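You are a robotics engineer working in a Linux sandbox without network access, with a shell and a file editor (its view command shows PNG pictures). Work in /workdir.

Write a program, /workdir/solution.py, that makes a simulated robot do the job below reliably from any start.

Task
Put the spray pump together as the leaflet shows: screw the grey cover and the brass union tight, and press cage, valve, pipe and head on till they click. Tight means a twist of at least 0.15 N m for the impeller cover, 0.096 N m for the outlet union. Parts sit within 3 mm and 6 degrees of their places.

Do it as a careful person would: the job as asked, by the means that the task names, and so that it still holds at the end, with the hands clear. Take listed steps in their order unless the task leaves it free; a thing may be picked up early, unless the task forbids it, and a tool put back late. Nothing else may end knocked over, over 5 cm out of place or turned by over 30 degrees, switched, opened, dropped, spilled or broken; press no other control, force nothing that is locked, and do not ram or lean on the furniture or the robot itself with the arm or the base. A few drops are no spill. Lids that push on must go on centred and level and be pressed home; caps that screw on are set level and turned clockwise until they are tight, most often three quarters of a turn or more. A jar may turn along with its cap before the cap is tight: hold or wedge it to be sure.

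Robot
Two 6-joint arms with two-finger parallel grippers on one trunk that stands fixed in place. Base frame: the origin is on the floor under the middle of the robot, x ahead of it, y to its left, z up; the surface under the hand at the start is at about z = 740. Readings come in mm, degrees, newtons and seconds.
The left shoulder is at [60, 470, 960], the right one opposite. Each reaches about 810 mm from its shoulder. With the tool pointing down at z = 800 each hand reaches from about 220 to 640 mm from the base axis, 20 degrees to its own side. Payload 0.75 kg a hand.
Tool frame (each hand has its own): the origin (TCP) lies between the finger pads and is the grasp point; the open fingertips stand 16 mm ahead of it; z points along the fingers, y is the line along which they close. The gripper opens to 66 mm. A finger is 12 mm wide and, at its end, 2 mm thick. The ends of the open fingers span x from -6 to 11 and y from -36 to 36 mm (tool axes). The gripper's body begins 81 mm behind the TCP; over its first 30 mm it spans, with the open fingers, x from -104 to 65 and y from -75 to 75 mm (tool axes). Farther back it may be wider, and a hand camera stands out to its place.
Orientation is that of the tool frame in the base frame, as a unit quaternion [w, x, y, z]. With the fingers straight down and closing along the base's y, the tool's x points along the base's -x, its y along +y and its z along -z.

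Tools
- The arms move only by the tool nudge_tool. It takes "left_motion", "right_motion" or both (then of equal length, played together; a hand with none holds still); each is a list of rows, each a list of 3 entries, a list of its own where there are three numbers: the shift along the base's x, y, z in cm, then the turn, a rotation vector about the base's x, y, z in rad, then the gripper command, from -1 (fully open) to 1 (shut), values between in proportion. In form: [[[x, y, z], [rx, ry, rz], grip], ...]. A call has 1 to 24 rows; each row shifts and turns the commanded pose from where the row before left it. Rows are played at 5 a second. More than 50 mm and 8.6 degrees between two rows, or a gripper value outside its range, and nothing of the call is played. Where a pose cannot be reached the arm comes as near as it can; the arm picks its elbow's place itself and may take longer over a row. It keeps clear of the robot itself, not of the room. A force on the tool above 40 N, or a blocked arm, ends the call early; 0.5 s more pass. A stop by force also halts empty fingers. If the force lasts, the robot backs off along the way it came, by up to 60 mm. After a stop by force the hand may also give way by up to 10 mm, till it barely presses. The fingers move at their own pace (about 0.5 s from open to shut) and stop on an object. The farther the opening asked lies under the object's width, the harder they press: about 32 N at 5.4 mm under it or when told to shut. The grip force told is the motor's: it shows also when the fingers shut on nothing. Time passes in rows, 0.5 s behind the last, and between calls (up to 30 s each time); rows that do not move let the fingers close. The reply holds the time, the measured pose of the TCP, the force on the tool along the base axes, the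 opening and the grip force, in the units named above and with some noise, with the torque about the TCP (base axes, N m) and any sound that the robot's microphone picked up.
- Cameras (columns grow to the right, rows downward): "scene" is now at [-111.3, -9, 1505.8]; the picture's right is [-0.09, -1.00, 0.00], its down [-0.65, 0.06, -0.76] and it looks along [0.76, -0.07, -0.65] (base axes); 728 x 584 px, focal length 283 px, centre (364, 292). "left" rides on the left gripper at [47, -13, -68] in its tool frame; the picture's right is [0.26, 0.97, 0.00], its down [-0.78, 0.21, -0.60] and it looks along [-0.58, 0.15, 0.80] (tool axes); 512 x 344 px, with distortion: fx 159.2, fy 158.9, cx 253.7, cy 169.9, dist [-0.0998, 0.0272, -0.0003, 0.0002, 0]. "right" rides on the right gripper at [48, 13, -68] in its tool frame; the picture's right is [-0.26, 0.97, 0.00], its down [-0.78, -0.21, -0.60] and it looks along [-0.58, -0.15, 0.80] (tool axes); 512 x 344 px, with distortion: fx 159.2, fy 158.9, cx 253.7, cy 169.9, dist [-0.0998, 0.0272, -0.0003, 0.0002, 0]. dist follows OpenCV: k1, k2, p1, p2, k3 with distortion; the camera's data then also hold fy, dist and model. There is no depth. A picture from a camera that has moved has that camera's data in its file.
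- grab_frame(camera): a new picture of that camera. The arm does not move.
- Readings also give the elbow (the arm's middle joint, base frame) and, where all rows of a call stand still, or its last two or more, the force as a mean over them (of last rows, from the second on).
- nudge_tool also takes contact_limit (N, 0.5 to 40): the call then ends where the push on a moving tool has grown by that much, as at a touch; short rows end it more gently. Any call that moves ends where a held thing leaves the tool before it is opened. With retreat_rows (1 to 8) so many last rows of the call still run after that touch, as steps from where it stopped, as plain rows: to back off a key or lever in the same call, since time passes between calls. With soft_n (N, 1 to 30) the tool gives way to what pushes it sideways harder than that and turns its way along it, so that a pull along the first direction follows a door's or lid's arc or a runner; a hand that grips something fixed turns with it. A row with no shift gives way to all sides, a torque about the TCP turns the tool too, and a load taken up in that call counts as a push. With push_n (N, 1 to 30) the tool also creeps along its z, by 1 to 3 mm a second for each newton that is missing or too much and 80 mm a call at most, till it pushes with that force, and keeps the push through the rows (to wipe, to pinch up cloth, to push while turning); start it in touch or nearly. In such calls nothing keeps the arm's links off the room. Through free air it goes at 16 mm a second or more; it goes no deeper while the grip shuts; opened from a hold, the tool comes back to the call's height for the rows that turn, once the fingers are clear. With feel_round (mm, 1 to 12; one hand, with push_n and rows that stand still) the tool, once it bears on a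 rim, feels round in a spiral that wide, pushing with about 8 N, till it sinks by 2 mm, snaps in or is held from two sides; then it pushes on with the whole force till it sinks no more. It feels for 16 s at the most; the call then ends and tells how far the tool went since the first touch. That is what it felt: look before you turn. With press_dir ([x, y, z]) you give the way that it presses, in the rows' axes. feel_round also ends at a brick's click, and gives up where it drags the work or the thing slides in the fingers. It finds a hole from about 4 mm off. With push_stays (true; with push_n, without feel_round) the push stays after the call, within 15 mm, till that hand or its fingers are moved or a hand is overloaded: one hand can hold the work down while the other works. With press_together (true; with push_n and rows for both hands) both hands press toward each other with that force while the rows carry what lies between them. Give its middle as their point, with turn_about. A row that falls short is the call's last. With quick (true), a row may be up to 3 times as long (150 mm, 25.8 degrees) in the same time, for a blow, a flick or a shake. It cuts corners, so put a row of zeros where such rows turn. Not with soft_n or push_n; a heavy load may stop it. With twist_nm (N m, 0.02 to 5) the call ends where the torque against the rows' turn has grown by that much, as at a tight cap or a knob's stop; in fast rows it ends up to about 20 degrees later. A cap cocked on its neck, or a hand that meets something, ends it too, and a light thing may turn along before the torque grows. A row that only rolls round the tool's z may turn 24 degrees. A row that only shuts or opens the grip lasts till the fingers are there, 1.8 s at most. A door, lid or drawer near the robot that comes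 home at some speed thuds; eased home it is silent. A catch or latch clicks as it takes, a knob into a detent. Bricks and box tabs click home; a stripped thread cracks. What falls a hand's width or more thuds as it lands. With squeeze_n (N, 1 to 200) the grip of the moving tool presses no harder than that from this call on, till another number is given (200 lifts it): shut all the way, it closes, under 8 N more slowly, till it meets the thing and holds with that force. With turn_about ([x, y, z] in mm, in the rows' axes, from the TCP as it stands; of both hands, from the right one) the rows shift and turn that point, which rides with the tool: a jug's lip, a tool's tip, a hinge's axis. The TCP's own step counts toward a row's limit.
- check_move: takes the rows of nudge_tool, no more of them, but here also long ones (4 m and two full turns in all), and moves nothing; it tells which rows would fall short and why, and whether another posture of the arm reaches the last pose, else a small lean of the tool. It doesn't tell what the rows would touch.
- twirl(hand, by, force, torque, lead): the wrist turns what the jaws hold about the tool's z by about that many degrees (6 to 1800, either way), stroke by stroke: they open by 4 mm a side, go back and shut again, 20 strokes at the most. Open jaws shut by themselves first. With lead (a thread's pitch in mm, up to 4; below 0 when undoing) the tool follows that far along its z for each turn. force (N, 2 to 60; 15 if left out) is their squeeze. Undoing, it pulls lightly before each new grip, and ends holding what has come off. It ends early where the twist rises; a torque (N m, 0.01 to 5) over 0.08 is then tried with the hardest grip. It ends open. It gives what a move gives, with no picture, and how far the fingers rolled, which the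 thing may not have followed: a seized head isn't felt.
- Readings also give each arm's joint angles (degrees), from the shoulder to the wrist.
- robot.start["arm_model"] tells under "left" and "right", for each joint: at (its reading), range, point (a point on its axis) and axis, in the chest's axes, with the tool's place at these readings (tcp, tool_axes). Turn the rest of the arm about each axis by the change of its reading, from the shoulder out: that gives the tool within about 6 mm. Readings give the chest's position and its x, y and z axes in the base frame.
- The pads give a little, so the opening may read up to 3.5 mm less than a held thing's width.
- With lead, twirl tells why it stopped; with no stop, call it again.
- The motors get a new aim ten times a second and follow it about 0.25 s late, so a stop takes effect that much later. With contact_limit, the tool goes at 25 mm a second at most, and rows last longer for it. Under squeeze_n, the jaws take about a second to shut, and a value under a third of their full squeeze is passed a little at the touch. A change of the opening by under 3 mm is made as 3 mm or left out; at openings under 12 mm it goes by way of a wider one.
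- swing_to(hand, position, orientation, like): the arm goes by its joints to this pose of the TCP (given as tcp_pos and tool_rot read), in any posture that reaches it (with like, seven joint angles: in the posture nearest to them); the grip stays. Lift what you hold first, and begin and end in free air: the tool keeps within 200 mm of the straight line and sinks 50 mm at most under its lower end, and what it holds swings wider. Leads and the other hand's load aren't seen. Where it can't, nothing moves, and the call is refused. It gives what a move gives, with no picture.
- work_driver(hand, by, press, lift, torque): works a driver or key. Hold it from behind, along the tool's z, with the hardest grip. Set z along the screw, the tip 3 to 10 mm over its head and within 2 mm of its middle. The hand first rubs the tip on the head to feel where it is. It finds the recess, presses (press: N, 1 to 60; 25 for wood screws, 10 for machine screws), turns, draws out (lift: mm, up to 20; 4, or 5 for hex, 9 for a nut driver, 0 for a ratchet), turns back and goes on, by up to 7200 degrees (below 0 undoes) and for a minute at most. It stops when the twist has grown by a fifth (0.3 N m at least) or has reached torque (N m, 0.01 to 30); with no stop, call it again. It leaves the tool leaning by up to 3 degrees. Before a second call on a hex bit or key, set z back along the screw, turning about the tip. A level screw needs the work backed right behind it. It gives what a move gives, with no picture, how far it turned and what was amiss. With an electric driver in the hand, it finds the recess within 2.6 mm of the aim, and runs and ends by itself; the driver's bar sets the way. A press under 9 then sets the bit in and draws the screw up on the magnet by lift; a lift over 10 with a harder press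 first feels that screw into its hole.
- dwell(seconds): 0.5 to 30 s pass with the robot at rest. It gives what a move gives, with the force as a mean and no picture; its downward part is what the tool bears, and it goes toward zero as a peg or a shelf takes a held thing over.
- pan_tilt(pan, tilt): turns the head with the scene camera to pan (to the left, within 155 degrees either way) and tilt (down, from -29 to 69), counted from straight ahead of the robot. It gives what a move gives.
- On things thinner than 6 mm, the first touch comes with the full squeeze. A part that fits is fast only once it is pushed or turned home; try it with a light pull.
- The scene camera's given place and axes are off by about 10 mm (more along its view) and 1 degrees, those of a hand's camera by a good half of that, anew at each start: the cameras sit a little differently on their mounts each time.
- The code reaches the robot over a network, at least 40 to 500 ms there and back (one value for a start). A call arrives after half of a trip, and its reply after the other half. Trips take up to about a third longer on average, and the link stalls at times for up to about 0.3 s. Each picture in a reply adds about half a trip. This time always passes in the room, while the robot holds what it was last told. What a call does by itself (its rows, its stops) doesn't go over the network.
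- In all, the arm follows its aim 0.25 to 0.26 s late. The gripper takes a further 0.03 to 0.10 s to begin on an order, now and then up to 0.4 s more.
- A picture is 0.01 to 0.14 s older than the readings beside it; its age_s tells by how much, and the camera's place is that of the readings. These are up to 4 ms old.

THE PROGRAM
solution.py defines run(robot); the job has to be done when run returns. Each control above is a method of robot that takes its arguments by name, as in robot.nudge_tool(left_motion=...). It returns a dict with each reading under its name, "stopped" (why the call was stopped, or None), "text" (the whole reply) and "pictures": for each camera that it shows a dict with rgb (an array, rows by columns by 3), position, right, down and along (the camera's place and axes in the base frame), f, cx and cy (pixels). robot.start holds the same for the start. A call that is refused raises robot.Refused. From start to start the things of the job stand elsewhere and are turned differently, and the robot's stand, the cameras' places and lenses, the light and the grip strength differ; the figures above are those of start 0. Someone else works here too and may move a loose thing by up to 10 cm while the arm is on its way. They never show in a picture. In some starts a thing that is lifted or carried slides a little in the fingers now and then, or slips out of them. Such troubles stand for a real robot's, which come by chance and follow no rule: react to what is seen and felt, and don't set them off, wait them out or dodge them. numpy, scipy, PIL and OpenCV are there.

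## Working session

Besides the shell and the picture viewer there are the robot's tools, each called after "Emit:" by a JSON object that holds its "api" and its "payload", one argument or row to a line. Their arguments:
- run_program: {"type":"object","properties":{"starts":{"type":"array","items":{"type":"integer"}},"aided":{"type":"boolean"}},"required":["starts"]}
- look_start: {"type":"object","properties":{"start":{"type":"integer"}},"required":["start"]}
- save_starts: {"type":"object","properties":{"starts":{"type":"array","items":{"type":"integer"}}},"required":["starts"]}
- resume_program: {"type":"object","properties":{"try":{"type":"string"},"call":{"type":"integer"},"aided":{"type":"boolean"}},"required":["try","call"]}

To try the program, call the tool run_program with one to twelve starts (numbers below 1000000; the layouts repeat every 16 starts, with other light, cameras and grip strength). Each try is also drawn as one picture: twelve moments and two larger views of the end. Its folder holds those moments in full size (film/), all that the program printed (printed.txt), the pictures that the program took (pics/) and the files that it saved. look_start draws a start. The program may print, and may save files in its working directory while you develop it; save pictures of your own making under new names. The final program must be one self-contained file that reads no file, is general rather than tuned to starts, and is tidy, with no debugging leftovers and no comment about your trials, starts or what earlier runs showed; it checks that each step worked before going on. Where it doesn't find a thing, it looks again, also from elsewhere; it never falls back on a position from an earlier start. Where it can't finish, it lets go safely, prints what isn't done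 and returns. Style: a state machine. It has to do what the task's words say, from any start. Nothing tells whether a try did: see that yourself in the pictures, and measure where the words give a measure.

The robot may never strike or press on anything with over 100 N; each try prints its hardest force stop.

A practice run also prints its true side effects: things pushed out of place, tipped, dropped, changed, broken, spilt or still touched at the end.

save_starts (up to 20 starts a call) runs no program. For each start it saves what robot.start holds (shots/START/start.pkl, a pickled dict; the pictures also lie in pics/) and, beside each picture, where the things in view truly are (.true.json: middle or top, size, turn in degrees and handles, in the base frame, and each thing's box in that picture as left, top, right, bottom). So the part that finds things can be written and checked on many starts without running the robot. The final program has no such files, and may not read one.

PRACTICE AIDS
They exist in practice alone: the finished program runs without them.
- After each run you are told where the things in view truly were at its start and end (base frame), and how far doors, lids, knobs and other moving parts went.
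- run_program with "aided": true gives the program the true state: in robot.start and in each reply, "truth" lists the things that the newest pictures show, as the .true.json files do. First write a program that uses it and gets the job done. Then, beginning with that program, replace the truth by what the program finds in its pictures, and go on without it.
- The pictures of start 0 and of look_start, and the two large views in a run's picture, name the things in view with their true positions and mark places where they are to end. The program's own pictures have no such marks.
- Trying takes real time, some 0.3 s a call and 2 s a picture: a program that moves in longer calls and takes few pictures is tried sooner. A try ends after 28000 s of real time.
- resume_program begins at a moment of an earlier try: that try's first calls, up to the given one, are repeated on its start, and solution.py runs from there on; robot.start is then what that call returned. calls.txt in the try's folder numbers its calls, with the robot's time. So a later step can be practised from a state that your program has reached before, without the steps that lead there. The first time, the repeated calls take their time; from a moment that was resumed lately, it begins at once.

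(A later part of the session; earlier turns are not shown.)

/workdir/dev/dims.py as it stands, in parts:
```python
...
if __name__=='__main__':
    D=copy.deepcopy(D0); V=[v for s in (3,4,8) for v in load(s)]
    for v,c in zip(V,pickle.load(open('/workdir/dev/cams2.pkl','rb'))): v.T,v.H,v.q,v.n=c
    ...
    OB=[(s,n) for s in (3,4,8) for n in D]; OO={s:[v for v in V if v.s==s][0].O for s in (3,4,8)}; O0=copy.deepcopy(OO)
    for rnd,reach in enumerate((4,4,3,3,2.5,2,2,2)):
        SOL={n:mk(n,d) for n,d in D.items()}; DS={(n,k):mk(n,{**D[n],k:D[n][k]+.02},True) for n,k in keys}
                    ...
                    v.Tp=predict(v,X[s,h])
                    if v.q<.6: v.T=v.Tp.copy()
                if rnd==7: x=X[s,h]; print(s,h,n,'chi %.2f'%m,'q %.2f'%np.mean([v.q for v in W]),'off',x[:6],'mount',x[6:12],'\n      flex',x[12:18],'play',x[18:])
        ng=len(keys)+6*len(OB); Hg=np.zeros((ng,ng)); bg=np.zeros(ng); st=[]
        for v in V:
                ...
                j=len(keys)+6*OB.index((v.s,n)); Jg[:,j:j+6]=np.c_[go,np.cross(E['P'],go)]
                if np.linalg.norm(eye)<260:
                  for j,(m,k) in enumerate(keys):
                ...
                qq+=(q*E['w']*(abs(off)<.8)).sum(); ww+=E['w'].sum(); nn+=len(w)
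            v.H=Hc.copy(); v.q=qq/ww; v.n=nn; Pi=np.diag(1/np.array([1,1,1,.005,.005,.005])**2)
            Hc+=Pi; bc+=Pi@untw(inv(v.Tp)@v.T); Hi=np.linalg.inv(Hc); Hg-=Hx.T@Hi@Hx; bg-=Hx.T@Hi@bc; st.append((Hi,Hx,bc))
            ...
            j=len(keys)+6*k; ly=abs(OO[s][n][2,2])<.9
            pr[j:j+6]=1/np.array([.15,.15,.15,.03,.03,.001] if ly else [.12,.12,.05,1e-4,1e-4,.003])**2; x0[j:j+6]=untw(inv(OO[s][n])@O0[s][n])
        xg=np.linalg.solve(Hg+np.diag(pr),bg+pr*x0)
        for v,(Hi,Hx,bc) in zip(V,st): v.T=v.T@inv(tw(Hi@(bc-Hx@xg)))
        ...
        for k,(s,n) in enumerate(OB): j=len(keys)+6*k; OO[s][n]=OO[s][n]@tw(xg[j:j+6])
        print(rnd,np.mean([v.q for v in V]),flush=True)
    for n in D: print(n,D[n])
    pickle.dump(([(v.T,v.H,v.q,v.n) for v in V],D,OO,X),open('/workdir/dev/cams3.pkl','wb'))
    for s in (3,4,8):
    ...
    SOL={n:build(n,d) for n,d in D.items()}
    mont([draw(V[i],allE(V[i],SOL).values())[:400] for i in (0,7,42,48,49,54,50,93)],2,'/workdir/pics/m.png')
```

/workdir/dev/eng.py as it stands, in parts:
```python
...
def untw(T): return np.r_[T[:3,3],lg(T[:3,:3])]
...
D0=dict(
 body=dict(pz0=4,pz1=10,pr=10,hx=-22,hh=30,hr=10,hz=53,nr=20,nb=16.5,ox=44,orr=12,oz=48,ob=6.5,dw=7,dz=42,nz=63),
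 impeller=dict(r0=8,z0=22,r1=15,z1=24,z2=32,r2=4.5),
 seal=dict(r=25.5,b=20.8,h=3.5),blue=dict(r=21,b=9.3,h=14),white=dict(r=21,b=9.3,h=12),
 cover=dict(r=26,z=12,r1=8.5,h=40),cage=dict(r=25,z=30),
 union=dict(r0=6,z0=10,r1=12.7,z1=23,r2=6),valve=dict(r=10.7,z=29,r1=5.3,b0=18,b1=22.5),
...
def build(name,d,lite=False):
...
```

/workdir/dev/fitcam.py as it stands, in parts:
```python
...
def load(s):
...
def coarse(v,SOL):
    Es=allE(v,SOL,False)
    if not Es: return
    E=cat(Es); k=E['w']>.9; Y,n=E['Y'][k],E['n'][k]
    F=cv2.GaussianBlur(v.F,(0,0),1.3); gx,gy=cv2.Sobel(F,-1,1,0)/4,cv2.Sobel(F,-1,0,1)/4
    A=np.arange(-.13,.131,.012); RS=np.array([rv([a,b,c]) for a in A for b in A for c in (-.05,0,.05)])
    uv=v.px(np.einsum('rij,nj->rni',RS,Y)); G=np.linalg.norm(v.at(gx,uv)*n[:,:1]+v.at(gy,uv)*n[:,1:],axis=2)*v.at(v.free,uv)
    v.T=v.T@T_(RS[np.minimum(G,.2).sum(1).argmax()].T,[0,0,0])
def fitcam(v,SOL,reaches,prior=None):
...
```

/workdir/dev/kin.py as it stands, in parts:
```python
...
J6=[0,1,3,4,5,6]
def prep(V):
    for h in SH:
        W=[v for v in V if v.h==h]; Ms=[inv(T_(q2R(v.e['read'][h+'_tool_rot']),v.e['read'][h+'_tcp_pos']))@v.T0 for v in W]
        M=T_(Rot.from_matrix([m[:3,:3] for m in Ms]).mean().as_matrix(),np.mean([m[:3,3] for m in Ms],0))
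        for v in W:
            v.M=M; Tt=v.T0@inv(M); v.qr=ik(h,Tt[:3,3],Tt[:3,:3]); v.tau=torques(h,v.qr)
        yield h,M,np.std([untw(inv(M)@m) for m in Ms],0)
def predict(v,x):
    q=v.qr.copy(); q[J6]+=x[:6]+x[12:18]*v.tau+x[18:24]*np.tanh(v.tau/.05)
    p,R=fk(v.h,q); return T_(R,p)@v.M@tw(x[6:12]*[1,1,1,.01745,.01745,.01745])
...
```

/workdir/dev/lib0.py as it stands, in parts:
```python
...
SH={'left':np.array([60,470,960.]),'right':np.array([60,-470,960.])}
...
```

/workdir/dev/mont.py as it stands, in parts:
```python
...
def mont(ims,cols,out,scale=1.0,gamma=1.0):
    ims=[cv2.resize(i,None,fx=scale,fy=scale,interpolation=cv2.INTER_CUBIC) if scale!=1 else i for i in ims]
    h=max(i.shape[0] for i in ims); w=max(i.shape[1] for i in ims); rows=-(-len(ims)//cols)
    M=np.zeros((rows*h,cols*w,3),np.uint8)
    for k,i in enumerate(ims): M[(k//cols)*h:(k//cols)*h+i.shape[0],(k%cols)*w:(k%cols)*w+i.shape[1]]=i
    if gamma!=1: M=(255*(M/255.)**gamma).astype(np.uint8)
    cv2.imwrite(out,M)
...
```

```bash
cd /workdir; cat > dev/refit.py <<'E'
import sys; sys.path.insert(0,'/workdir/dev')
from kin import *
def getall(f='cams3'):
    V=[v for s in (3,4,8) for v in load(s)]; C,D,OO,X=pickle.load(open(f'/workdir/dev/{f}.pkl','rb'))
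    for v,c in zip(V,C): v.T,v.H,v.q,v.n=c; v.O=OO[v.s]
    list(prep(V)); return V,D,OO,X
if __name__=='__main__':
    V,D,OO,X=getall(); D['body'].update(nz=63,oz=56,ox=42,dz=48); SOL={n:build(n,d) for n,d in D.items()}; rng=np.random.default_rng(0)
    for v in V:
        Tp=predict(v,X[v.s,v.h]); best=None
        for k in range(7):
            v.T=v.T if k==0 else Tp@tw(rng.normal(size=6)*[2,2,3,0,0,0]*(k>1))
            P=v.T.copy()
            if k: coarse(v,SOL)
            fitcam(v,SOL,(6,4,3,2,2) if k else (3,2,2),Tp)
            if best is None or v.q>best[2]: best=(v.T,v.H,v.q,v.n)
            if best[2]>.72: break
        v.T,v.H,v.q,v.n=best
    print(np.round([v.q for v in V],1).reshape(6,-1))
    pickle.dump(([(v.T,v.H,v.q,v.n) for v in V],D,OO,X),open('/workdir/dev/cams4.pkl','wb'))
    for v in V[:42]+V[126:168]:
        if v.q>.62 and v.n>120:
            Tt=v.T@inv(v.M@tw(X[v.s,v.h][6:12]*[1,1,1,.01745,.01745,.01745])); q=ik(v.h,Tt[:3,3],Tt[:3,:3])
            if q is not None: print(v.s,v.h,v.e['tag'][:6],v.n,v.qr[J6].round(),(q-v.qr)[J6],v.tau[1:],untw(inv(predict(v,X[v.s,v.h]))@v.T)*[1,1,1,57,57,57])
E
time OMP_NUM_THREADS=1 python3 dev/refit.py
```

```text
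[[0.7 0.7 0.8 0.7 0.9 0.8 0.9 0.7 0.8 0.8 0.7 0.9 0.9 0.9 0.7 0.7 0.8 0.7 0.9 0.8 0.8 0.6 0.8 0.9 0.6 0.9 0.8 0.9 0.7 0.8 0.7 0.7 0.8 0.7 0.8 0.7 0.7 0.8 0.8 0.9 0.7 0.8]
 [0.8 0.8 0.8 0.8 0.8 0.7 0.8 0.8 0.8 0.8 0.8 0.8 0.8 0.8 0.8 0.8 0.9 0.8 0.8 0.8 0.7 0.8 0.8 0.8 0.8 0.7 0.8 0.8 0.8 0.9 0.8 0.8 0.7 0.7 0.8 0.8 0.8 0.8 0.8 0.8 0.8 0.8]
 [0.7 0.8 0.8 0.7 0.8 0.8 0.8 0.7 0.8 0.9 0.7 0.8 0.8 0.9 0.6 0.8 0.8 0.9 0.8 0.7 0.8 0.7 0.8 0.9 0.7 0.9 0.8 0.9 0.7 0.8 0.8 0.9 0.8 0.9 1.  0.7 0.8 0.8 0.7 0.8 0.8 0.8]
 [0.7 0.7 0.7 0.7 0.8 0.7 0.7 0.7 0.7 0.7 0.7 0.6 0.7 0.7 0.7 0.7 0.7 0.8 0.6 0.7 0.7 0.7 0.7 0.8 0.7 0.6 0.8 0.7 0.7 0.7 0.7 0.8 0.7 0.8 0.8 0.7 0.7 0.6 0.8 0.8 0.8 0.8]
 [0.6 0.7 0.8 0.8 0.7 0.8 0.8 0.6 0.6 0.8 0.6 0.7 0.7 0.9 0.6 0.7 0.7 0.7 0.7 0.8 0.8 0.7 0.7 0.7 0.6 0.8 0.7 0.8 0.6 0.8 0.6 0.7 0.8 0.8 0.8 0.6 0.7 0.7 0.6 0.7 0.7 0.8]
 [0.8 0.8 0.7 0.8 0.8 0.8 0.8 0.8 0.8 0.8 0.8 0.9 0.8 0.8 0.8 0.7 0.8 0.7 0.8 0.7 0.9 0.7 0.8 0.8 0.7 0.8 0.7 0.7 0.8 0.7 0.7 0.8 0.8 0.7 0.8 0.7 0.7 0.8 0.7 0.8 0.7 0.8]]
3 left pump b 659 [ 40.  48.  69.  44.  18. -12.] [ 0.59 -0.62  0.24 -3.01 -0.76  2.62] [ 8.84  3.65 -0.1   0.39  0.04] [-3.93  1.59 -0.02  0.58  0.29 -0.29]
3 left impell 608 [ 41.  29.  94. -12.  35.  74.] [ 0.37 -0.67  0.4   1.13 -1.1  -1.57] [7.09 3.2  0.14 0.28 0.03] [-2.59  1.22 -1.14  0.69  0.16  0.05]
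3 left seal r 713 [ 35.  55.  45.  -7.  86. -18.] [ 0.56 -1.01  1.86 -0.4  -2.31 -0.01] [ 8.9   3.41  0.06  0.   -0.01] [-0.73 -0.54 -0.07 -0.23 -0.09 -0.02]
3 left coarse 621 [35. 42. 65. -3. 46. 21.] [ 0.42 -0.54  0.54 -0.11 -1.19 -0.41] [8.54 3.71 0.05 0.4  0.01] [-0.44  1.78 -0.19  0.37  0.03 -0.06]
3 left fine f 278 [ 32.  41.  78. -23.  38.  31.] [ 0.41 -0.19 -0.24  0.87 -0.3  -1.36] [ 8.17  3.41  0.17  0.31 -0.01] [-0.65  1.99  1.08  0.9   0.22  0.16]
3 left impell 526 [ 23.  17. 109.  -3.  30.   7.] [ 0.64 -0.34 -0.36 -0.68  0.2  -0.11] [ 6.04  3.17  0.02  0.37 -0.  ] [-1.54  3.38  1.18  1.03  0.24  0.47]
3 left filter 135 [ 37.  51.  65. -51.  73. 110.] [ 0.44 -0.79  1.17  0.08 -1.76  0.04] [ 8.44  3.12  0.54 -0.2   0.  ] [-0.39  0.49  0.07  0.24  0.22 -0.21]
3 left pump b 526 [ 60.  51.  71. -79.  42.  86.] [ 0.83 -0.45  0.12  0.66 -1.12 -0.81] [ 8.72  3.42  0.41 -0.16 -0.03] [-3.81  3.02  0.59 -0.13  0.26 -0.13]
3 left impell 540 [ 38.  32.  90. -12.  37.  32.] [ 0.55 -0.58  0.67 -0.03 -1.48 -0.54] [7.36 3.28 0.1  0.32 0.  ] [-1.41  0.7   0.27  0.24 -0.11  0.07]
3 left seal r 492 [  35.   36.   71.   -2.   63. -103.] [ 0.67 -1.13  1.75 -0.74 -2.47  0.16] [ 7.81  3.43 -0.06  0.11 -0.01] [-0.35  1.74  0.05 -0.04  0.42  0.28]
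3 left coarse 233 [ 40.  54.  50. -13.  47. -13.] [ 0.21 -2.43  5.28 -0.24 -5.95  0.  ] [ 9.25  3.79  0.08  0.42 -0.03] [ 0.9  -3.68 -2.42 -1.64 -0.31 -0.32]
3 left fine f 288 [ 28.  42.  61. -12.  65.  21.] [ 0.44 -0.5   0.7  -0.37 -1.32 -0.21] [ 8.39  3.61  0.16  0.23 -0.01] [0.45 0.83 0.21 0.23 0.12 0.13]
3 left impell 154 [22. 44. 66. -5. 76. 99.] [-0.01 -1.78  3.29  0.44 -3.85 -0.69] [ 8.1   3.18  0.14 -0.09 -0.01] [ 1.63  2.4   2.47  1.23 -0.44 -0.37]
3 left filter 367 [ 14.  47.  61.  12.  69. -76.] [ 0.73 -1.31  2.3  -1.29 -2.76  0.34] [ 8.48  3.37 -0.21  0.06 -0.  ] [-1.92  0.21 -0.15  0.15  0.54  0.29]
3 left pump b 547 [  41.   46.   78.   76.   16. -139.] [ 1.18 -0.82  0.91 -2.38 -2.85  2.13] [ 8.46  3.42 -0.22 -0.01 -0.06] [-0.84  3.92  3.49  0.3   0.54  0.26]
3 left impell 622 [  20.   44.   66.   35.   74. -140.] [ 0.17 -0.93  1.98  0.2  -2.33 -1.1 ] [ 8.11  3.16 -0.42 -0.15 -0.03] [-0.92 -1.23 -0.29 -0.67  0.62  0.64]
3 left seal r 369 [28. 54. 45. -2. 84. 19.] [ 0.36 -0.88  1.64 -0.14 -2.02 -0.25] [ 8.91  3.45  0.05  0.04 -0.  ] [ 0.9  -0.32  0.05  0.21 -0.25 -0.18]
3 left coarse 513 [ 44.  58.  36. -13.  81.  91.] [ 0.54 -2.29  4.13 -0.25 -3.67  0.33] [9.15 3.52 0.25 0.06 0.01] [ 2.12  1.34 -1.59  0.34 -0.38 -0.43]
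3 left fine f 264 [ 28.  52.  53. -13.  73.  79.] [ 0.34 -1.25  2.24 -0.15 -2.55 -0.17] [ 8.75  3.39  0.23  0.04 -0.  ] [ 1.48  0.96  0.47  0.25 -0.18 -0.17]
3 left impell 323 [18. 30. 81.  6. 75. 50.] [ 0.05 -0.84  1.45  0.05 -1.99 -0.77] [ 7.15  3.22 -0.01 -0.02 -0.  ] [ 1.25  1.48  1.24  0.59 -0.3  -0.19]
3 left filter 297 [ 11.  35.  85.  28.  37. -46.] [ 0.42 -0.63  1.14 -0.6  -1.84 -0.51] [ 7.71  3.37 -0.21  0.28  0.01] [ 0.75 -0.65  0.26  0.04 -0.18  0.04]
3 left pump b 485 [  35.   48.   67.   43.   31. -148.] [ 0.63 -1.31  2.13  0.26 -2.66 -0.95] [ 8.7   3.54 -0.3   0.2  -0.06] [ 0.73  2.79 -0.6   0.04  0.54  0.35]
3 left impell 418 [40. 52. 48. -1. 81. 30.] [ 0.72 -1.22  2.32 -0.73 -2.83  0.18] [ 8.82  3.47  0.06  0.07 -0.  ] [-0.49 -1.8  -0.39 -0.48 -0.16 -0.07]
3 left seal r 535 [36. 41. 63. -4. 72. 16.] [ 0.59 -0.71  1.19 -0.53 -1.95  0.04] [ 8.22  3.49  0.07  0.13 -0.  ] [-0.73 -0.11  0.1  -0.12 -0.03 -0.03]
3 left fine f 300 [25. 38. 70. -3. 70. 86.] [ 0.06 -1.19  2.03  0.3  -2.63 -0.83] [7.86 3.3  0.12 0.02 0.  ] [ 0.89  2.14  1.34  0.75 -0.29 -0.14]
3 left impell 295 [19. 38. 75.  0. 65. 15.] [ 0.52 -0.79  1.45 -0.67 -2.12 -0.02] [7.84 3.28 0.02 0.11 0.  ] [ 0.3  -0.76  0.52 -0.14  0.01  0.03]
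3 left filter 199 [ 24.  25.  96. -30.  38.  37.] [ 0.4  -0.28 -0.24  0.9  -0.36 -1.73] [ 6.87  3.35  0.21  0.26 -0.02] [-0.46  2.85  1.7   0.79  0.12  0.47]
3 left pump b 242 [ 46.  57.  49. -18.  27. -12.] [ 0.93 -0.71  0.7  -1.92 -0.92  1.44] [ 9.51  3.92  0.06  0.56 -0.04] [-1.9   3.66 -0.29  0.44  0.38  0.35]
3 left impell 875 [ 42.  53.  38. -10.  97.  -7.] [ 0.6  -1.55  2.71 -0.41 -2.75  0.22] [ 8.84  3.44  0.12 -0.02 -0.01] [-0.58 -0.98 -1.26 -0.36 -0.03 -0.08]
3 left seal r 318 [  38.   45.   65.    2.   71. -128.] [ 0.65 -1.16  1.87 -0.5  -2.61 -0.22] [ 8.18  3.18 -0.09 -0.07 -0.  ] [0.61 1.94 0.47 0.04 0.42 0.56]
3 left coarse 581 [ 33.  42.  69.  11.  49. -28.] [ 0.78 -0.93  1.59 -1.03 -2.53  0.42] [ 8.35  3.54 -0.12  0.31  0.  ] [-2.2   0.12  0.2  -0.36  0.2   0.05]
3 left fine f 277 [ 17.  50.  58.  24.  58. -52.] [ 0.57 -1.82  3.47 -0.44 -3.71 -0.82] [ 8.82  3.54 -0.29  0.19  0.01] [-1.78 -1.65 -1.77 -0.7   0.21  0.35]
3 left impell 363 [14. 39. 68.  7. 80.  1.] [ 0.59  0.94 -1.98 -1.06  1.2   0.3 ] [ 7.89  3.31 -0.08 -0.    0.01] [-1.61  4.68  0.68  1.35  0.61  0.32]
3 left filter 389 [  4.  38.  82.  51.  50. -69.] [ 0.5  -0.61  0.9  -1.29 -1.68  0.12] [ 7.83  3.27 -0.41 -0.01  0.02] [0.74 0.41 0.36 0.11 0.05 0.12]
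3 left pump b 479 [ 38.  41.  78.  37.  18. -44.] [ 0.87 -0.81  0.71 -3.48 -1.53  3.07] [ 8.36  3.58 -0.13  0.41  0.  ] [-3.48  2.22  0.58  0.25  0.23 -0.1 ]
3 left impell 619 [ 38.  43.  65.  11.  60. -42.] [ 0.57 -0.59  0.76 -0.42 -1.52 -0.13] [ 8.38  3.48 -0.16  0.19  0.  ] [-1.    1.71  0.46 -0.15 -0.25 -0.23]
3 left seal r 762 [ 32.  13. 120.  24.  16. -83.] [ 0.71 -0.79  0.99 -0.31 -1.92 -0.17] [ 5.44  2.96 -0.11  0.34 -0.04] [-0.56  1.09  1.68 -0.22 -0.02 -0.13]
3 left coarse 338 [ 41.  48.  62. -29.  49.  93.] [ 0.71 -0.89  1.63 -1.15 -2.17  0.68] [8.69 3.55 0.32 0.21 0.03] [ 0.11 -0.3  -1.04 -0.38 -0.28 -0.18]
3 left fine f 318 [23. 45. 63. -3. 65. 16.] [ 0.5  -0.77  1.33 -0.58 -1.85 -0.1 ] [ 8.45  3.47  0.05  0.18 -0.  ] [ 0.49 -0.2  -0.15  0.02  0.03  0.1 ]
3 left impell 921 [ 17.  34.  84.  16.  54. -80.] [ 0.61 -0.95  1.72 -0.64 -2.6  -0.05] [ 7.45  3.15 -0.21  0.08 -0.  ] [-0.97 -0.39  0.97 -0.29  0.35  0.13]
3 left filter 427 [ 14.  49.  47.  15.  78. -63.] [ 0.56 -1.77  3.24 -0.93 -3.18 -0.42] [ 8.75  3.56 -0.26  0.11  0.  ] [-1.86 -1.18 -1.11 -0.21  0.21  0.38]
4 right pump b 456 [ 28.  49.  66.  50.  44. -89.] [ 0.81  0.19 -0.36 -1.67 -0.53  5.54] [ 8.7   3.51 -0.4   0.1  -0.01] [-0.03  0.08  1.03  0.36 -0.07 -0.47]
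4 right pump b 691 [ 33.  57.  37.  10.  71. -67.] [ 0.66  0.52 -0.82 -1.2   0.04  5.11] [ 9.26  3.67 -0.2   0.22 -0.01] [-0.8  -0.05  0.47  0.3  -0.09 -0.24]
4 right outlet 587 [  17.   25.  114.  100.   20. -109.] [ 0.53  0.25  0.03  0.26 -0.22  3.24] [ 6.35  2.82 -0.17 -0.28  0.01] [-1.3  -1.44  0.42 -0.1   0.53 -0.45]
4 right check  585 [ 26.  12. 113.   3.  53. -18.] [ 0.38  0.03 -0.73 -0.55  0.88  4.67] [ 5.34  2.95 -0.04  0.11  0.  ] [-0.68  2.73 -1.78  0.59  0.16  0.15]
4 right riser  227 [24. 44. 63. -5. 64. 49.] [ 0.49  0.47 -0.74 -1.13  0.32  4.93] [8.42 3.5  0.11 0.18 0.01] [ 0.49  0.4   0.89  0.29 -0.32 -0.07]
4 right spray  205 [22. 52. 39. -9. 86. 95.] [-0.98  0.18 -0.12  1.35 -0.26  3.82] [8.83 3.48 0.2  0.02 0.01] [ 3.7   6.55  6.52  2.21 -1.45 -0.41]
4 right pump b 679 [ 35.  50.  57.  19.  62. -83.] [ 0.76  0.29 -0.43 -1.38 -0.32  5.11] [ 8.73  3.49 -0.28  0.14 -0.01] [-0.75  0.3   0.82  0.37 -0.02 -0.47]
4 right pump b 511 [39. 49. 53. -8. 65. 36.] [ 0.66  0.7  -1.28 -1.32  0.5   5.08] [8.83 3.61 0.14 0.22 0.  ] [ 1.78  0.41  0.5   0.13 -0.24 -0.02]
4 right outlet 382 [30. 44. 64. -6. 63. 18.] [ 0.79  0.53 -0.93 -1.65  0.52  5.32] [ 8.42  3.47  0.08  0.19 -0.  ] [ 1.6   0.25  0.13  0.16 -0.4  -0.26]
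4 right check  328 [  34.   25.   93.    0.   67. -121.] [ 1.01 -0.12  0.16 -1.41 -0.53  5.65] [ 6.52  2.95 -0.07 -0.11  0.01] [0.2  1.87 0.66 0.6  0.09 0.02]
4 right riser  430 [ 30.  54.  44.   6.  76. -49.] [ 0.76 -0.68  1.49 -1.5  -1.71  4.96] [ 9.    3.57 -0.13  0.14 -0.  ] [ 0.17 -0.95 -0.31 -0.18 -0.51 -0.8 ]
4 right spray  615 [  11.   50.   54.   18.   74. -101.] [ 0.63  0.8  -1.27 -1.28  0.56  5.03] [ 8.63  3.39 -0.29  0.   -0.01] [-1.68 -0.77  0.12  0.5   0.48  0.01]
4 right pump b 658 [  31.   49.   59.   34.   52. -100.] [ 0.83  0.29 -0.36 -1.44 -0.5   5.22] [ 8.77  3.57 -0.38  0.16 -0.03] [-0.27 -0.11  1.49  0.37  0.07 -0.42]
4 right pump b 550 [ 52.  38.  81. -27.  51. 125.] [ 0.55 -0.03 -0.1  -0.8  -0.39  4.56] [7.7  3.18 0.3  0.05 0.03] [ 0.19  0.28 -0.94  0.31 -0.13 -0.18]
4 right outlet 522 [26. 58. 28.  1. 94.  3.] [ 0.68  0.1  -0.02 -1.45 -0.36  5.06] [ 9.16  3.54 -0.01  0.08  0.  ] [-0.2  -0.13  0.3  -0.16 -0.32 -0.23]
4 right check  471 [ 18.  12. 114.  27.  56. -85.] [ 0.63 -0.22 -0.17 -1.17  0.15  5.16] [ 5.21  2.85 -0.28 -0.05  0.01] [ 0.5   1.06 -1.51  0.35  0.28 -0.08]
4 right riser  230 [ 20.  57.  37.  14.  95. 117.] [ 0.88 -0.32  0.51 -1.77 -0.45  5.53] [ 8.87  3.3  -0.1  -0.15 -0.02] [-1.12  0.37  0.62 -0.85  0.26  0.68]
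4 right spray  263 [ 30.  40.  71. -21.  59.  27.] [ 0.57 -0.02  0.16 -1.4  -0.64  4.93] [ 8.14  3.47  0.23  0.18 -0.02] [-0.33 -0.23  0.34 -0.14  0.14 -0.02]
4 right pump b 716 [ 30.  46.  62.  27.  63. -85.] [ 0.8   0.16 -0.28 -1.47 -0.42  5.12] [ 8.51  3.46 -0.35  0.09 -0.01] [-0.44  0.46  0.62  0.44 -0.01 -0.55]
4 right outlet 669 [ 25.  49.  53.   7.  76. -67.] [ 0.52  0.06  0.05 -1.06 -0.44  4.87] [ 8.66  3.45 -0.17  0.06  0.  ] [-1.04 -0.98 -0.56  0.2  -0.09 -0.23]
4 right check  571 [ 18.   3. 134.  22.  25. -62.] [-0.33 -0.43 -0.48 -0.13  1.65  3.76] [ 4.16  2.68 -0.12  0.24 -0.01] [-2.71  1.88 -3.41  0.54  0.66  0.59]
4 right riser  440 [ 33.  55.  41. -12.  80.  15.] [ 0.8  -0.49  1.11 -1.7  -1.15  5.4 ] [ 9.08  3.57  0.16  0.13 -0.02] [ 0.63 -1.13 -0.92 -0.41 -0.08 -0.03]
4 right spray  198 [ 26.  28.  97. -49.  28.  22.] [ 0.41  0.27 -0.47 -0.39 -0.51  3.71] [ 7.11  3.34  0.18  0.22 -0.04] [-0.58 -0.03  1.74  0.05  0.37  0.02]
4 right pump b 538 [ 45.  48.  61. -10.  48. -21.] [ 0.59  0.17 -0.18 -1.16 -0.56  4.65] [ 8.78  3.65  0.05  0.36 -0.03] [-0.12  0.3   0.88 -0.26  0.19 -0.13]
4 right outlet 333 [ 36.  50.  55. -26.  73.  27.] [ 0.76  0.02  0.16 -1.64 -0.42  5.3 ] [ 8.72  3.47  0.32  0.08 -0.03] [ 0.63 -0.57 -0.54 -0.21 -0.16 -0.08]
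4 right check  568 [ 35.  12. 109. -13.  47. -15.] [ 0.47  0.11 -0.5  -0.44 -0.    4.63] [ 5.56  3.23  0.08  0.23 -0.02] [0.5  1.65 0.36 0.11 0.19 0.68]
4 right riser  346 [ 24.  41.  67.  20.  50. -80.] [ 0.63 -0.14  0.56 -0.82 -1.26  4.19] [ 8.35  3.6  -0.25  0.26 -0.03] [-0.44 -1.    0.2  -0.17  0.03 -0.89]
4 right spray  210 [ 12.  45.  54.  15.  72. -58.] [ 0.48 -0.35  0.84 -1.02 -1.19  4.55] [ 8.55  3.58 -0.25  0.15  0.  ] [-1.38 -1.52 -0.86 -0.16 -0.19 -0.53]
4 right pump b 444 [  41.   44.   68.    9.   52. -123.] [ 0.73  0.48 -0.87 -1.21  0.22  5.14] [ 8.31  3.39 -0.15  0.16 -0.03] [-1.89  0.06  0.49  0.22  0.34 -0.09]
4 right pump b 979 [36. 46. 52.  4. 63.  9.] [ 0.81  0.22 -0.31 -1.65 -0.38  5.4 ] [ 8.79  3.74 -0.03  0.32  0.01] [ 0.79 -0.2   0.73 -0.4  -0.26 -0.41]
4 right outlet 534 [ 22.  50.  52.  16.  74. -81.] [ 0.59  0.06 -0.03 -1.2  -0.37  4.84] [ 8.72  3.46 -0.27  0.05 -0.  ] [-0.73 -0.45 -0.83  0.33 -0.   -0.34]
4 right riser  253 [ 38.  39.  77. -41.  52.  75.] [ 0.74  0.07 -0.16 -1.39 -0.14  5.19] [ 7.95  3.36  0.39  0.07 -0.01] [ 0.73  0.15 -0.84 -0.1  -0.09  0.04]
4 right spray  202 [ 26.  39.  72. -23.  55.  10.] [ 0.53 -0.04  0.24 -1.36 -0.75  5.03] [ 8.15  3.5   0.21  0.22 -0.03] [-0.41 -0.6   0.37 -0.16  0.06  0.11]
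4 right pump b 297 [ 48.  39.  86. -61.  24.  22.] [ 0.71  0.19 -0.7   0.19 -0.    3.63] [ 7.98  3.38  0.17  0.16 -0.05] [0.62 2.14 1.24 0.15 0.01 0.24]
4 right pump b 701 [ 55.  46.  67. -38.  54.  48.] [ 0.55  0.16 -0.49 -0.74 -0.27  4.37] [ 8.51  3.47  0.36  0.13 -0.03] [0.89 1.35 0.08 0.23 0.25 0.13]
4 right outlet 254 [ 44.  35.  91. -54.  62. 108.] [ 0.52  0.1  -0.13 -1.19 -0.48  4.71] [ 7.18  2.88  0.47 -0.23 -0.01] [ 0.17 -0.23  0.5   0.07  0.03 -0.16]
4 right check  197 [ 37.   3. 136. -29.  32. 114.] [ 1.45  0.02 -0.48 -0.84  0.71  5.72] [3.93 2.44 0.18 0.04 0.02] [ 0.38 -2.19 -3.47 -0.19 -0.62  0.06]
4 right riser  235 [ 39.  37.  80. -46.  52.  79.] [ 0.67 -0.46  0.79 -1.78 -1.    5.5 ] [ 7.82  3.33  0.42  0.02 -0.01] [-1.06  0.6  -1.31 -0.14  0.41  0.26]
4 right spray  225 [ 24.  32.  86. -22.  48.  28.] [ 0.52  0.13 -0.22 -1.24 -0.21  4.68] [ 7.44  3.3   0.19  0.21 -0.02] [-0.43  0.34  0.63  0.08  0.05 -0.14]
real	1m31.434s
user	1m29.324s
sys	0m4.283s
```

```bash
cd /workdir
python3 - <<'E'
s=open('/workdir/dev/dims.py').read()
s=s.replace("from kin import *","from refit import *")
a=s.index("    D=copy.deepcopy(D0)"); b=s.index("    keys=[")
s=s[:a]+"    V,D,OO,X=getall('cams4'); IN=[(s,h) for s in (3,4,8) for h in SH]; K={k:np.zeros(4) for k in IN}; FI=float(sys.argv[1])\n"+s[b:]
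s=s.replace("; X={}\n","\n").replace("enumerate((4,4,3,3,2.5,2,2,2))","enumerate((3,3,2.5,2.5,2,2,2,2))")
s=s.replace("if v.q<.6: v.T=v.Tp.copy()","pass").replace("ng=len(keys)+6*len(OB);","ni=len(keys)+6*len(OB); ng=ni+24;")
s=s.replace("                if np.linalg.norm(eye)<260:","""                j=ni+4*IN.index((v.s,v.h)); du=E['uv']-v.c; xy=E['Y'][:,:2]/E['Y'][:,2:]
                Jg[:,j:j+4]=np.c_[(du*E['n']).sum(1)/159,E['n'],(xy*E['n']).sum(1)*(xy**2).sum(1)*159]
                if np.linalg.norm(eye)<260:""")
s=s.replace("np.array([1,1,1,.005,.005,.005])","np.array([1.5,1.5,1.5,.008,.008,.008])")
s=s.replace("[.12,.12,.05,1e-4,1e-4,.003]","[.12,.12,.01 if n=='body' else .2,1e-4,1e-4,.003]")
s=s.replace("        xg=np.linalg.solve","        pr[ni:]=np.tile(1/(FI*np.array([2,2,2,.01]))**2,6); x0[ni:]=-np.concatenate([K[k] for k in IN])\n        xg=np.linalg.solve")
s=s.replace("        print(rnd,","""        for i,k in enumerate(IN):
            d=xg[ni+4*i:ni+4*i+4]; K[k]+=d
            for v in V:
                if (v.s,v.h)==k: v.f=v.f+d[0]; v.c=v.c+d[1:3]; v.k=v.k+[d[3],0,0,0,0]
        if rnd==7: print({k:(x*[1,1,1,100]).round(2).tolist() for k,x in K.items()}); print({n:[round(OO[s][n][2,3]-O0[s][n][2,3],1) for s in OO] for n in D})
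        if rnd==7: print(rnd,""")
s=s.replace("cams3.pkl','wb'","cams5_%s.pkl'%sys.argv[1],'wb'")
open('/workdir/dev/dims.py','w').write(s)
E
export OMP_NUM_THREADS=1; (python3 dev/dims.py 1 > /tmp/a.txt 2>&1 &  python3 dev/dims.py 0.001 > /tmp/b.txt 2>&1; wait); cat /tmp/a.txt; grep -v -E '^(body|imp|seal|blue|white|cover|cage|union|valve|pipe|head|\{)' /tmp/b.txt
```

```text
3 left 42 chi 1.28 q 0.80 off [ 0.56 -1.01  0.83 -0.57 -1.71 -0.03] mount [-0.67  5.09  9.09  0.08 -0.15 -0.08] 
      flex [ 0.    0.03  0.08  1.09 -0.36 -0.09] play [-0.   -0.11  0.09  0.    0.08  0.01]
3 right 42 chi 0.57 q 0.79 off [ 0.54 -0.19  0.73 -1.52 -0.51 -2.16] mount [ 0.16 -0.81 17.75 -0.48  0.22 -0.14] 
      flex [ 0.    0.02 -0.18 -0.18 -0.34  0.01] play [-0.   -0.02  0.08 -0.03  0.08  0.08]
4 left 42 chi 0.74 q 0.81 off [ 0.35 -0.29  0.6  -0.63 -1.07 -2.42] mount [ 0.85  2.09  5.88 -0.02 -0.18  0.16] 
      flex [ 0.   -0.    0.02  0.08 -0.21  0.01] play [-0.   -0.03  0.07  0.1   0.08 -0.01]
4 right 42 chi 0.91 q 0.73 off [ 0.73 -0.34  0.37 -1.38 -0.37  5.22] mount [ 1.99  1.34  0.63  0.28 -0.7   0.11] 
      flex [-0.    0.05 -0.13  0.31 -0.04  0.06] play [-0.   -0.04  0.04 -0.06  0.03  0.12]
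8 left 42 chi 1.04 q 0.73 off [-0.69  1.01 -0.43  1.17  1.77 -1.26] mount [-6.6  -2.03  7.55  0.08  0.03  0.48] 
      flex [-0.   -0.04 -0.18 -0.65 -0.05 -0.04] play [ 0.    0.11 -0.05  0.03 -0.03 -0.01]
8 right 42 chi 0.90 q 0.80 off [-0.29 -0.5   0.46  1.15 -0.29 -0.59] mount [ -3.17  -5.18 -12.02  -0.74  -0.02   0.04] 
      flex [ 0.    0.02 -0.04  0.83 -0.16 -0.06] play [ 0.   -0.06  0.05 -0.02  0.08 -0.11]
{(3, 'left'): [-0.83, -0.94, -0.79, -0.07], (3, 'right'): [-0.39, -0.27, -0.6, -0.04], (4, 'left'): [-0.46, -0.73, -0.8, -0.16], (4, 'right'): [-0.18, -0.58, -0.8, -0.14], (8, 'left'): [-0.2, -0.33, -0.26, -0.07], (8, 'right'): [-0.24, -0.22, -0.85, -0.05]}
{'body': [np.float64(-0.0), np.float64(-0.0), np.float64(-0.0)], 'impeller': [np.float64(0.1), np.float64(-0.2), np.float64(-0.1)], 'seal': [np.float64(0.5), np.float64(0.6), np.float64(0.3)], 'blue': [np.float64(0.6), np.float64(0.6), np.float64(0.6)], 'white': [np.float64(0.0), np.float64(0.1), np.float64(0.1)], 'cover': [np.float64(0.1), np.float64(0.2), np.float64(0.0)], 'cage': [np.float64(-0.2), np.float64(-0.2), np.float64(-0.4)], 'union': [np.float64(-0.1), np.float64(-0.2), np.float64(-0.1)], 'valve': [np.float64(-0.1), np.float64(-0.1), np.float64(0.1)], 'pipe': [np.float64(-0.1), np.float64(-0.0), np.float64(-0.0)], 'head': [np.float64(0.3), np.float64(0.2), np.float64(0.1)]}
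7 0.7745006258454717
body {'pz0': 5.01, 'pz1': 8.53, 'pr': 12.73, 'hx': -21.73, 'hh': 28.94, 'hr': 10.89, 'hz': 50.85, 'nr': 19.21, 'nb': 16.36, 'ox': 43.2, 'orr': 11.68, 'oz': 54.91, 'ob': 6.22, 'dw': 7.36, 'dz': 48.14, 'nz': 61.94}
impeller {'r0': 7.67, 'z0': 24.41, 'r1': 15.08, 'z1': 24.72, 'z2': 32.36, 'r2': 4.37}
seal {'r': 25.78, 'b': 19.97, 'h': 0.83}
blue {'r': 20.56, 'b': 9.26, 'h': 11.83}
white {'r': 21.12, 'b': 9.63, 'h': 10.78}
cover {'r': 26.14, 'z': 11.44, 'r1': 8.73, 'h': 39.03}
cage {'r': 24.83, 'z': 29.91}
union {'r0': 5.15, 'z0': 9.1, 'r1': 12.14, 'z1': 21.71, 'r2': 5.65}
valve {'r': 9.9, 'z': 28.26, 'r1': 4.66, 'b0': 18, 'b1': 22.5}
pipe {'r': 8.51, 'z': 55.93, 'r1': 4.31}
head {'r0': 7.56, 'z0': 21.24, 'r1': 18.89, 'z1': 28.59}
3 left 42 [0.93 0.97 0.7  0.21 0.18 0.14]
3 right 42 [0.43 0.34 0.34 0.13 0.14 0.13]
4 left 42 [0.47 0.51 0.4  0.14 0.12 0.11]
4 right 42 [0.57 0.65 0.85 0.13 0.16 0.21]
8 left 40 [0.67 0.61 0.66 0.18 0.22 0.13]
8 right 42 [0.64 0.57 0.47 0.14 0.14 0.12]
3 left 42 chi 1.32 q 0.80 off [ 0.55 -1.2   1.01 -0.54 -1.76 -0.03] mount [-0.09  5.27  8.26 -0.04 -0.08 -0.05] 
      flex [ 0.    0.05  0.04  1.06 -0.29 -0.17] play [-0.   -0.13  0.11 -0.01  0.06 -0.11]
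3 right 42 chi 0.58 q 0.79 off [ 0.53 -0.17  0.73 -1.5  -0.5  -2.2 ] mount [ 0.26 -0.67 17.28 -0.65  0.28 -0.11] 
      flex [ 0.    0.02 -0.18 -0.12 -0.32  0.01] play [-0.   -0.02  0.08 -0.03  0.08  0.07]
4 left 42 chi 0.79 q 0.80 off [ 0.35 -0.39  0.67 -0.61 -1.11 -2.4 ] mount [ 1.29  2.44  4.99 -0.18 -0.11  0.2 ] 
      flex [ 0.    0.01  0.01 -0.01 -0.24 -0.04] play [-0.   -0.04  0.07  0.09  0.08 -0.12]
4 right 42 chi 0.93 q 0.73 off [ 0.72 -0.41  0.45 -1.36 -0.38  5.15] mount [ 2.23  1.51  0.19  0.09 -0.6   0.17] 
      flex [ 0.    0.05 -0.16  0.39  0.06  0.04] play [-0.   -0.05  0.05 -0.07  0.02  0.11]
8 left 42 chi 1.04 q 0.72 off [-0.69  0.96 -0.39  1.18  1.75 -1.26] mount [-6.41 -1.92  7.25  0.04  0.05  0.49] 
      flex [ 0.   -0.04 -0.18 -0.64 -0.04 -0.05] play [ 0.    0.11 -0.04  0.02 -0.03 -0.03]
8 right 42 chi 0.96 q 0.80 off [-0.29 -0.43  0.43  1.16 -0.29 -0.62] mount [ -3.08  -4.85 -12.69  -0.97   0.02   0.06] 
      flex [ 0.    0.01 -0.04  0.85 -0.18 -0.09] play [ 0.   -0.05  0.05 -0.02  0.09 -0.15]
7 0.772770680373439
3 left 42 [1.01 0.96 0.77 0.24 0.18 0.16]
3 right 42 [0.43 0.38 0.33 0.14 0.14 0.14]
4 left 42 [0.54 0.57 0.48 0.15 0.12 0.11]
4 right 42 [0.6  0.7  0.83 0.12 0.14 0.19]
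8 left 40 [0.65 0.63 0.65 0.19 0.22 0.13]
8 right 42 [0.65 0.61 0.51 0.16 0.12 0.11]
```

```bash
cd /workdir; cat > dev/t.py <<'E'
import sys; sys.path.insert(0,'/workdir/dev')
from eng import *; from mont import mont
L=pickle.load(open('runs/006_start8/log.pkl','rb')); E=[e for e in L if e['cam']=='right' and e['tag']=='gap']
print([e['read']['right_finger_gap'] for e in E])
ims=[]
for e in (E[0],E[2]):
    im=cv2.resize((255*(e['pic']['rgb'][80:,:,::-1]/255.)**.55).astype(np.uint8),None,fx=3,fy=3,interpolation=cv2.INTER_CUBIC)
    for x in range(0,512,20):
        for y in range(80,344,20): cv2.circle(im,(x*3+1,(y-80)*3+1),1,(0,255,0),-1)
        cv2.putText(im,str(x),(x*3-10,12),0,.4,(0,0,255))
    for y in range(100,344,20): cv2.putText(im,str(y),(0,(y-80)*3+5),0,.4,(0,0,255))
    ims.append(im)
mont(ims,1,'pics/m.png')
E
python3 dev/t.py
```

```text
[66.0, 53.0, 40.1, 25.8, 66.0]
```

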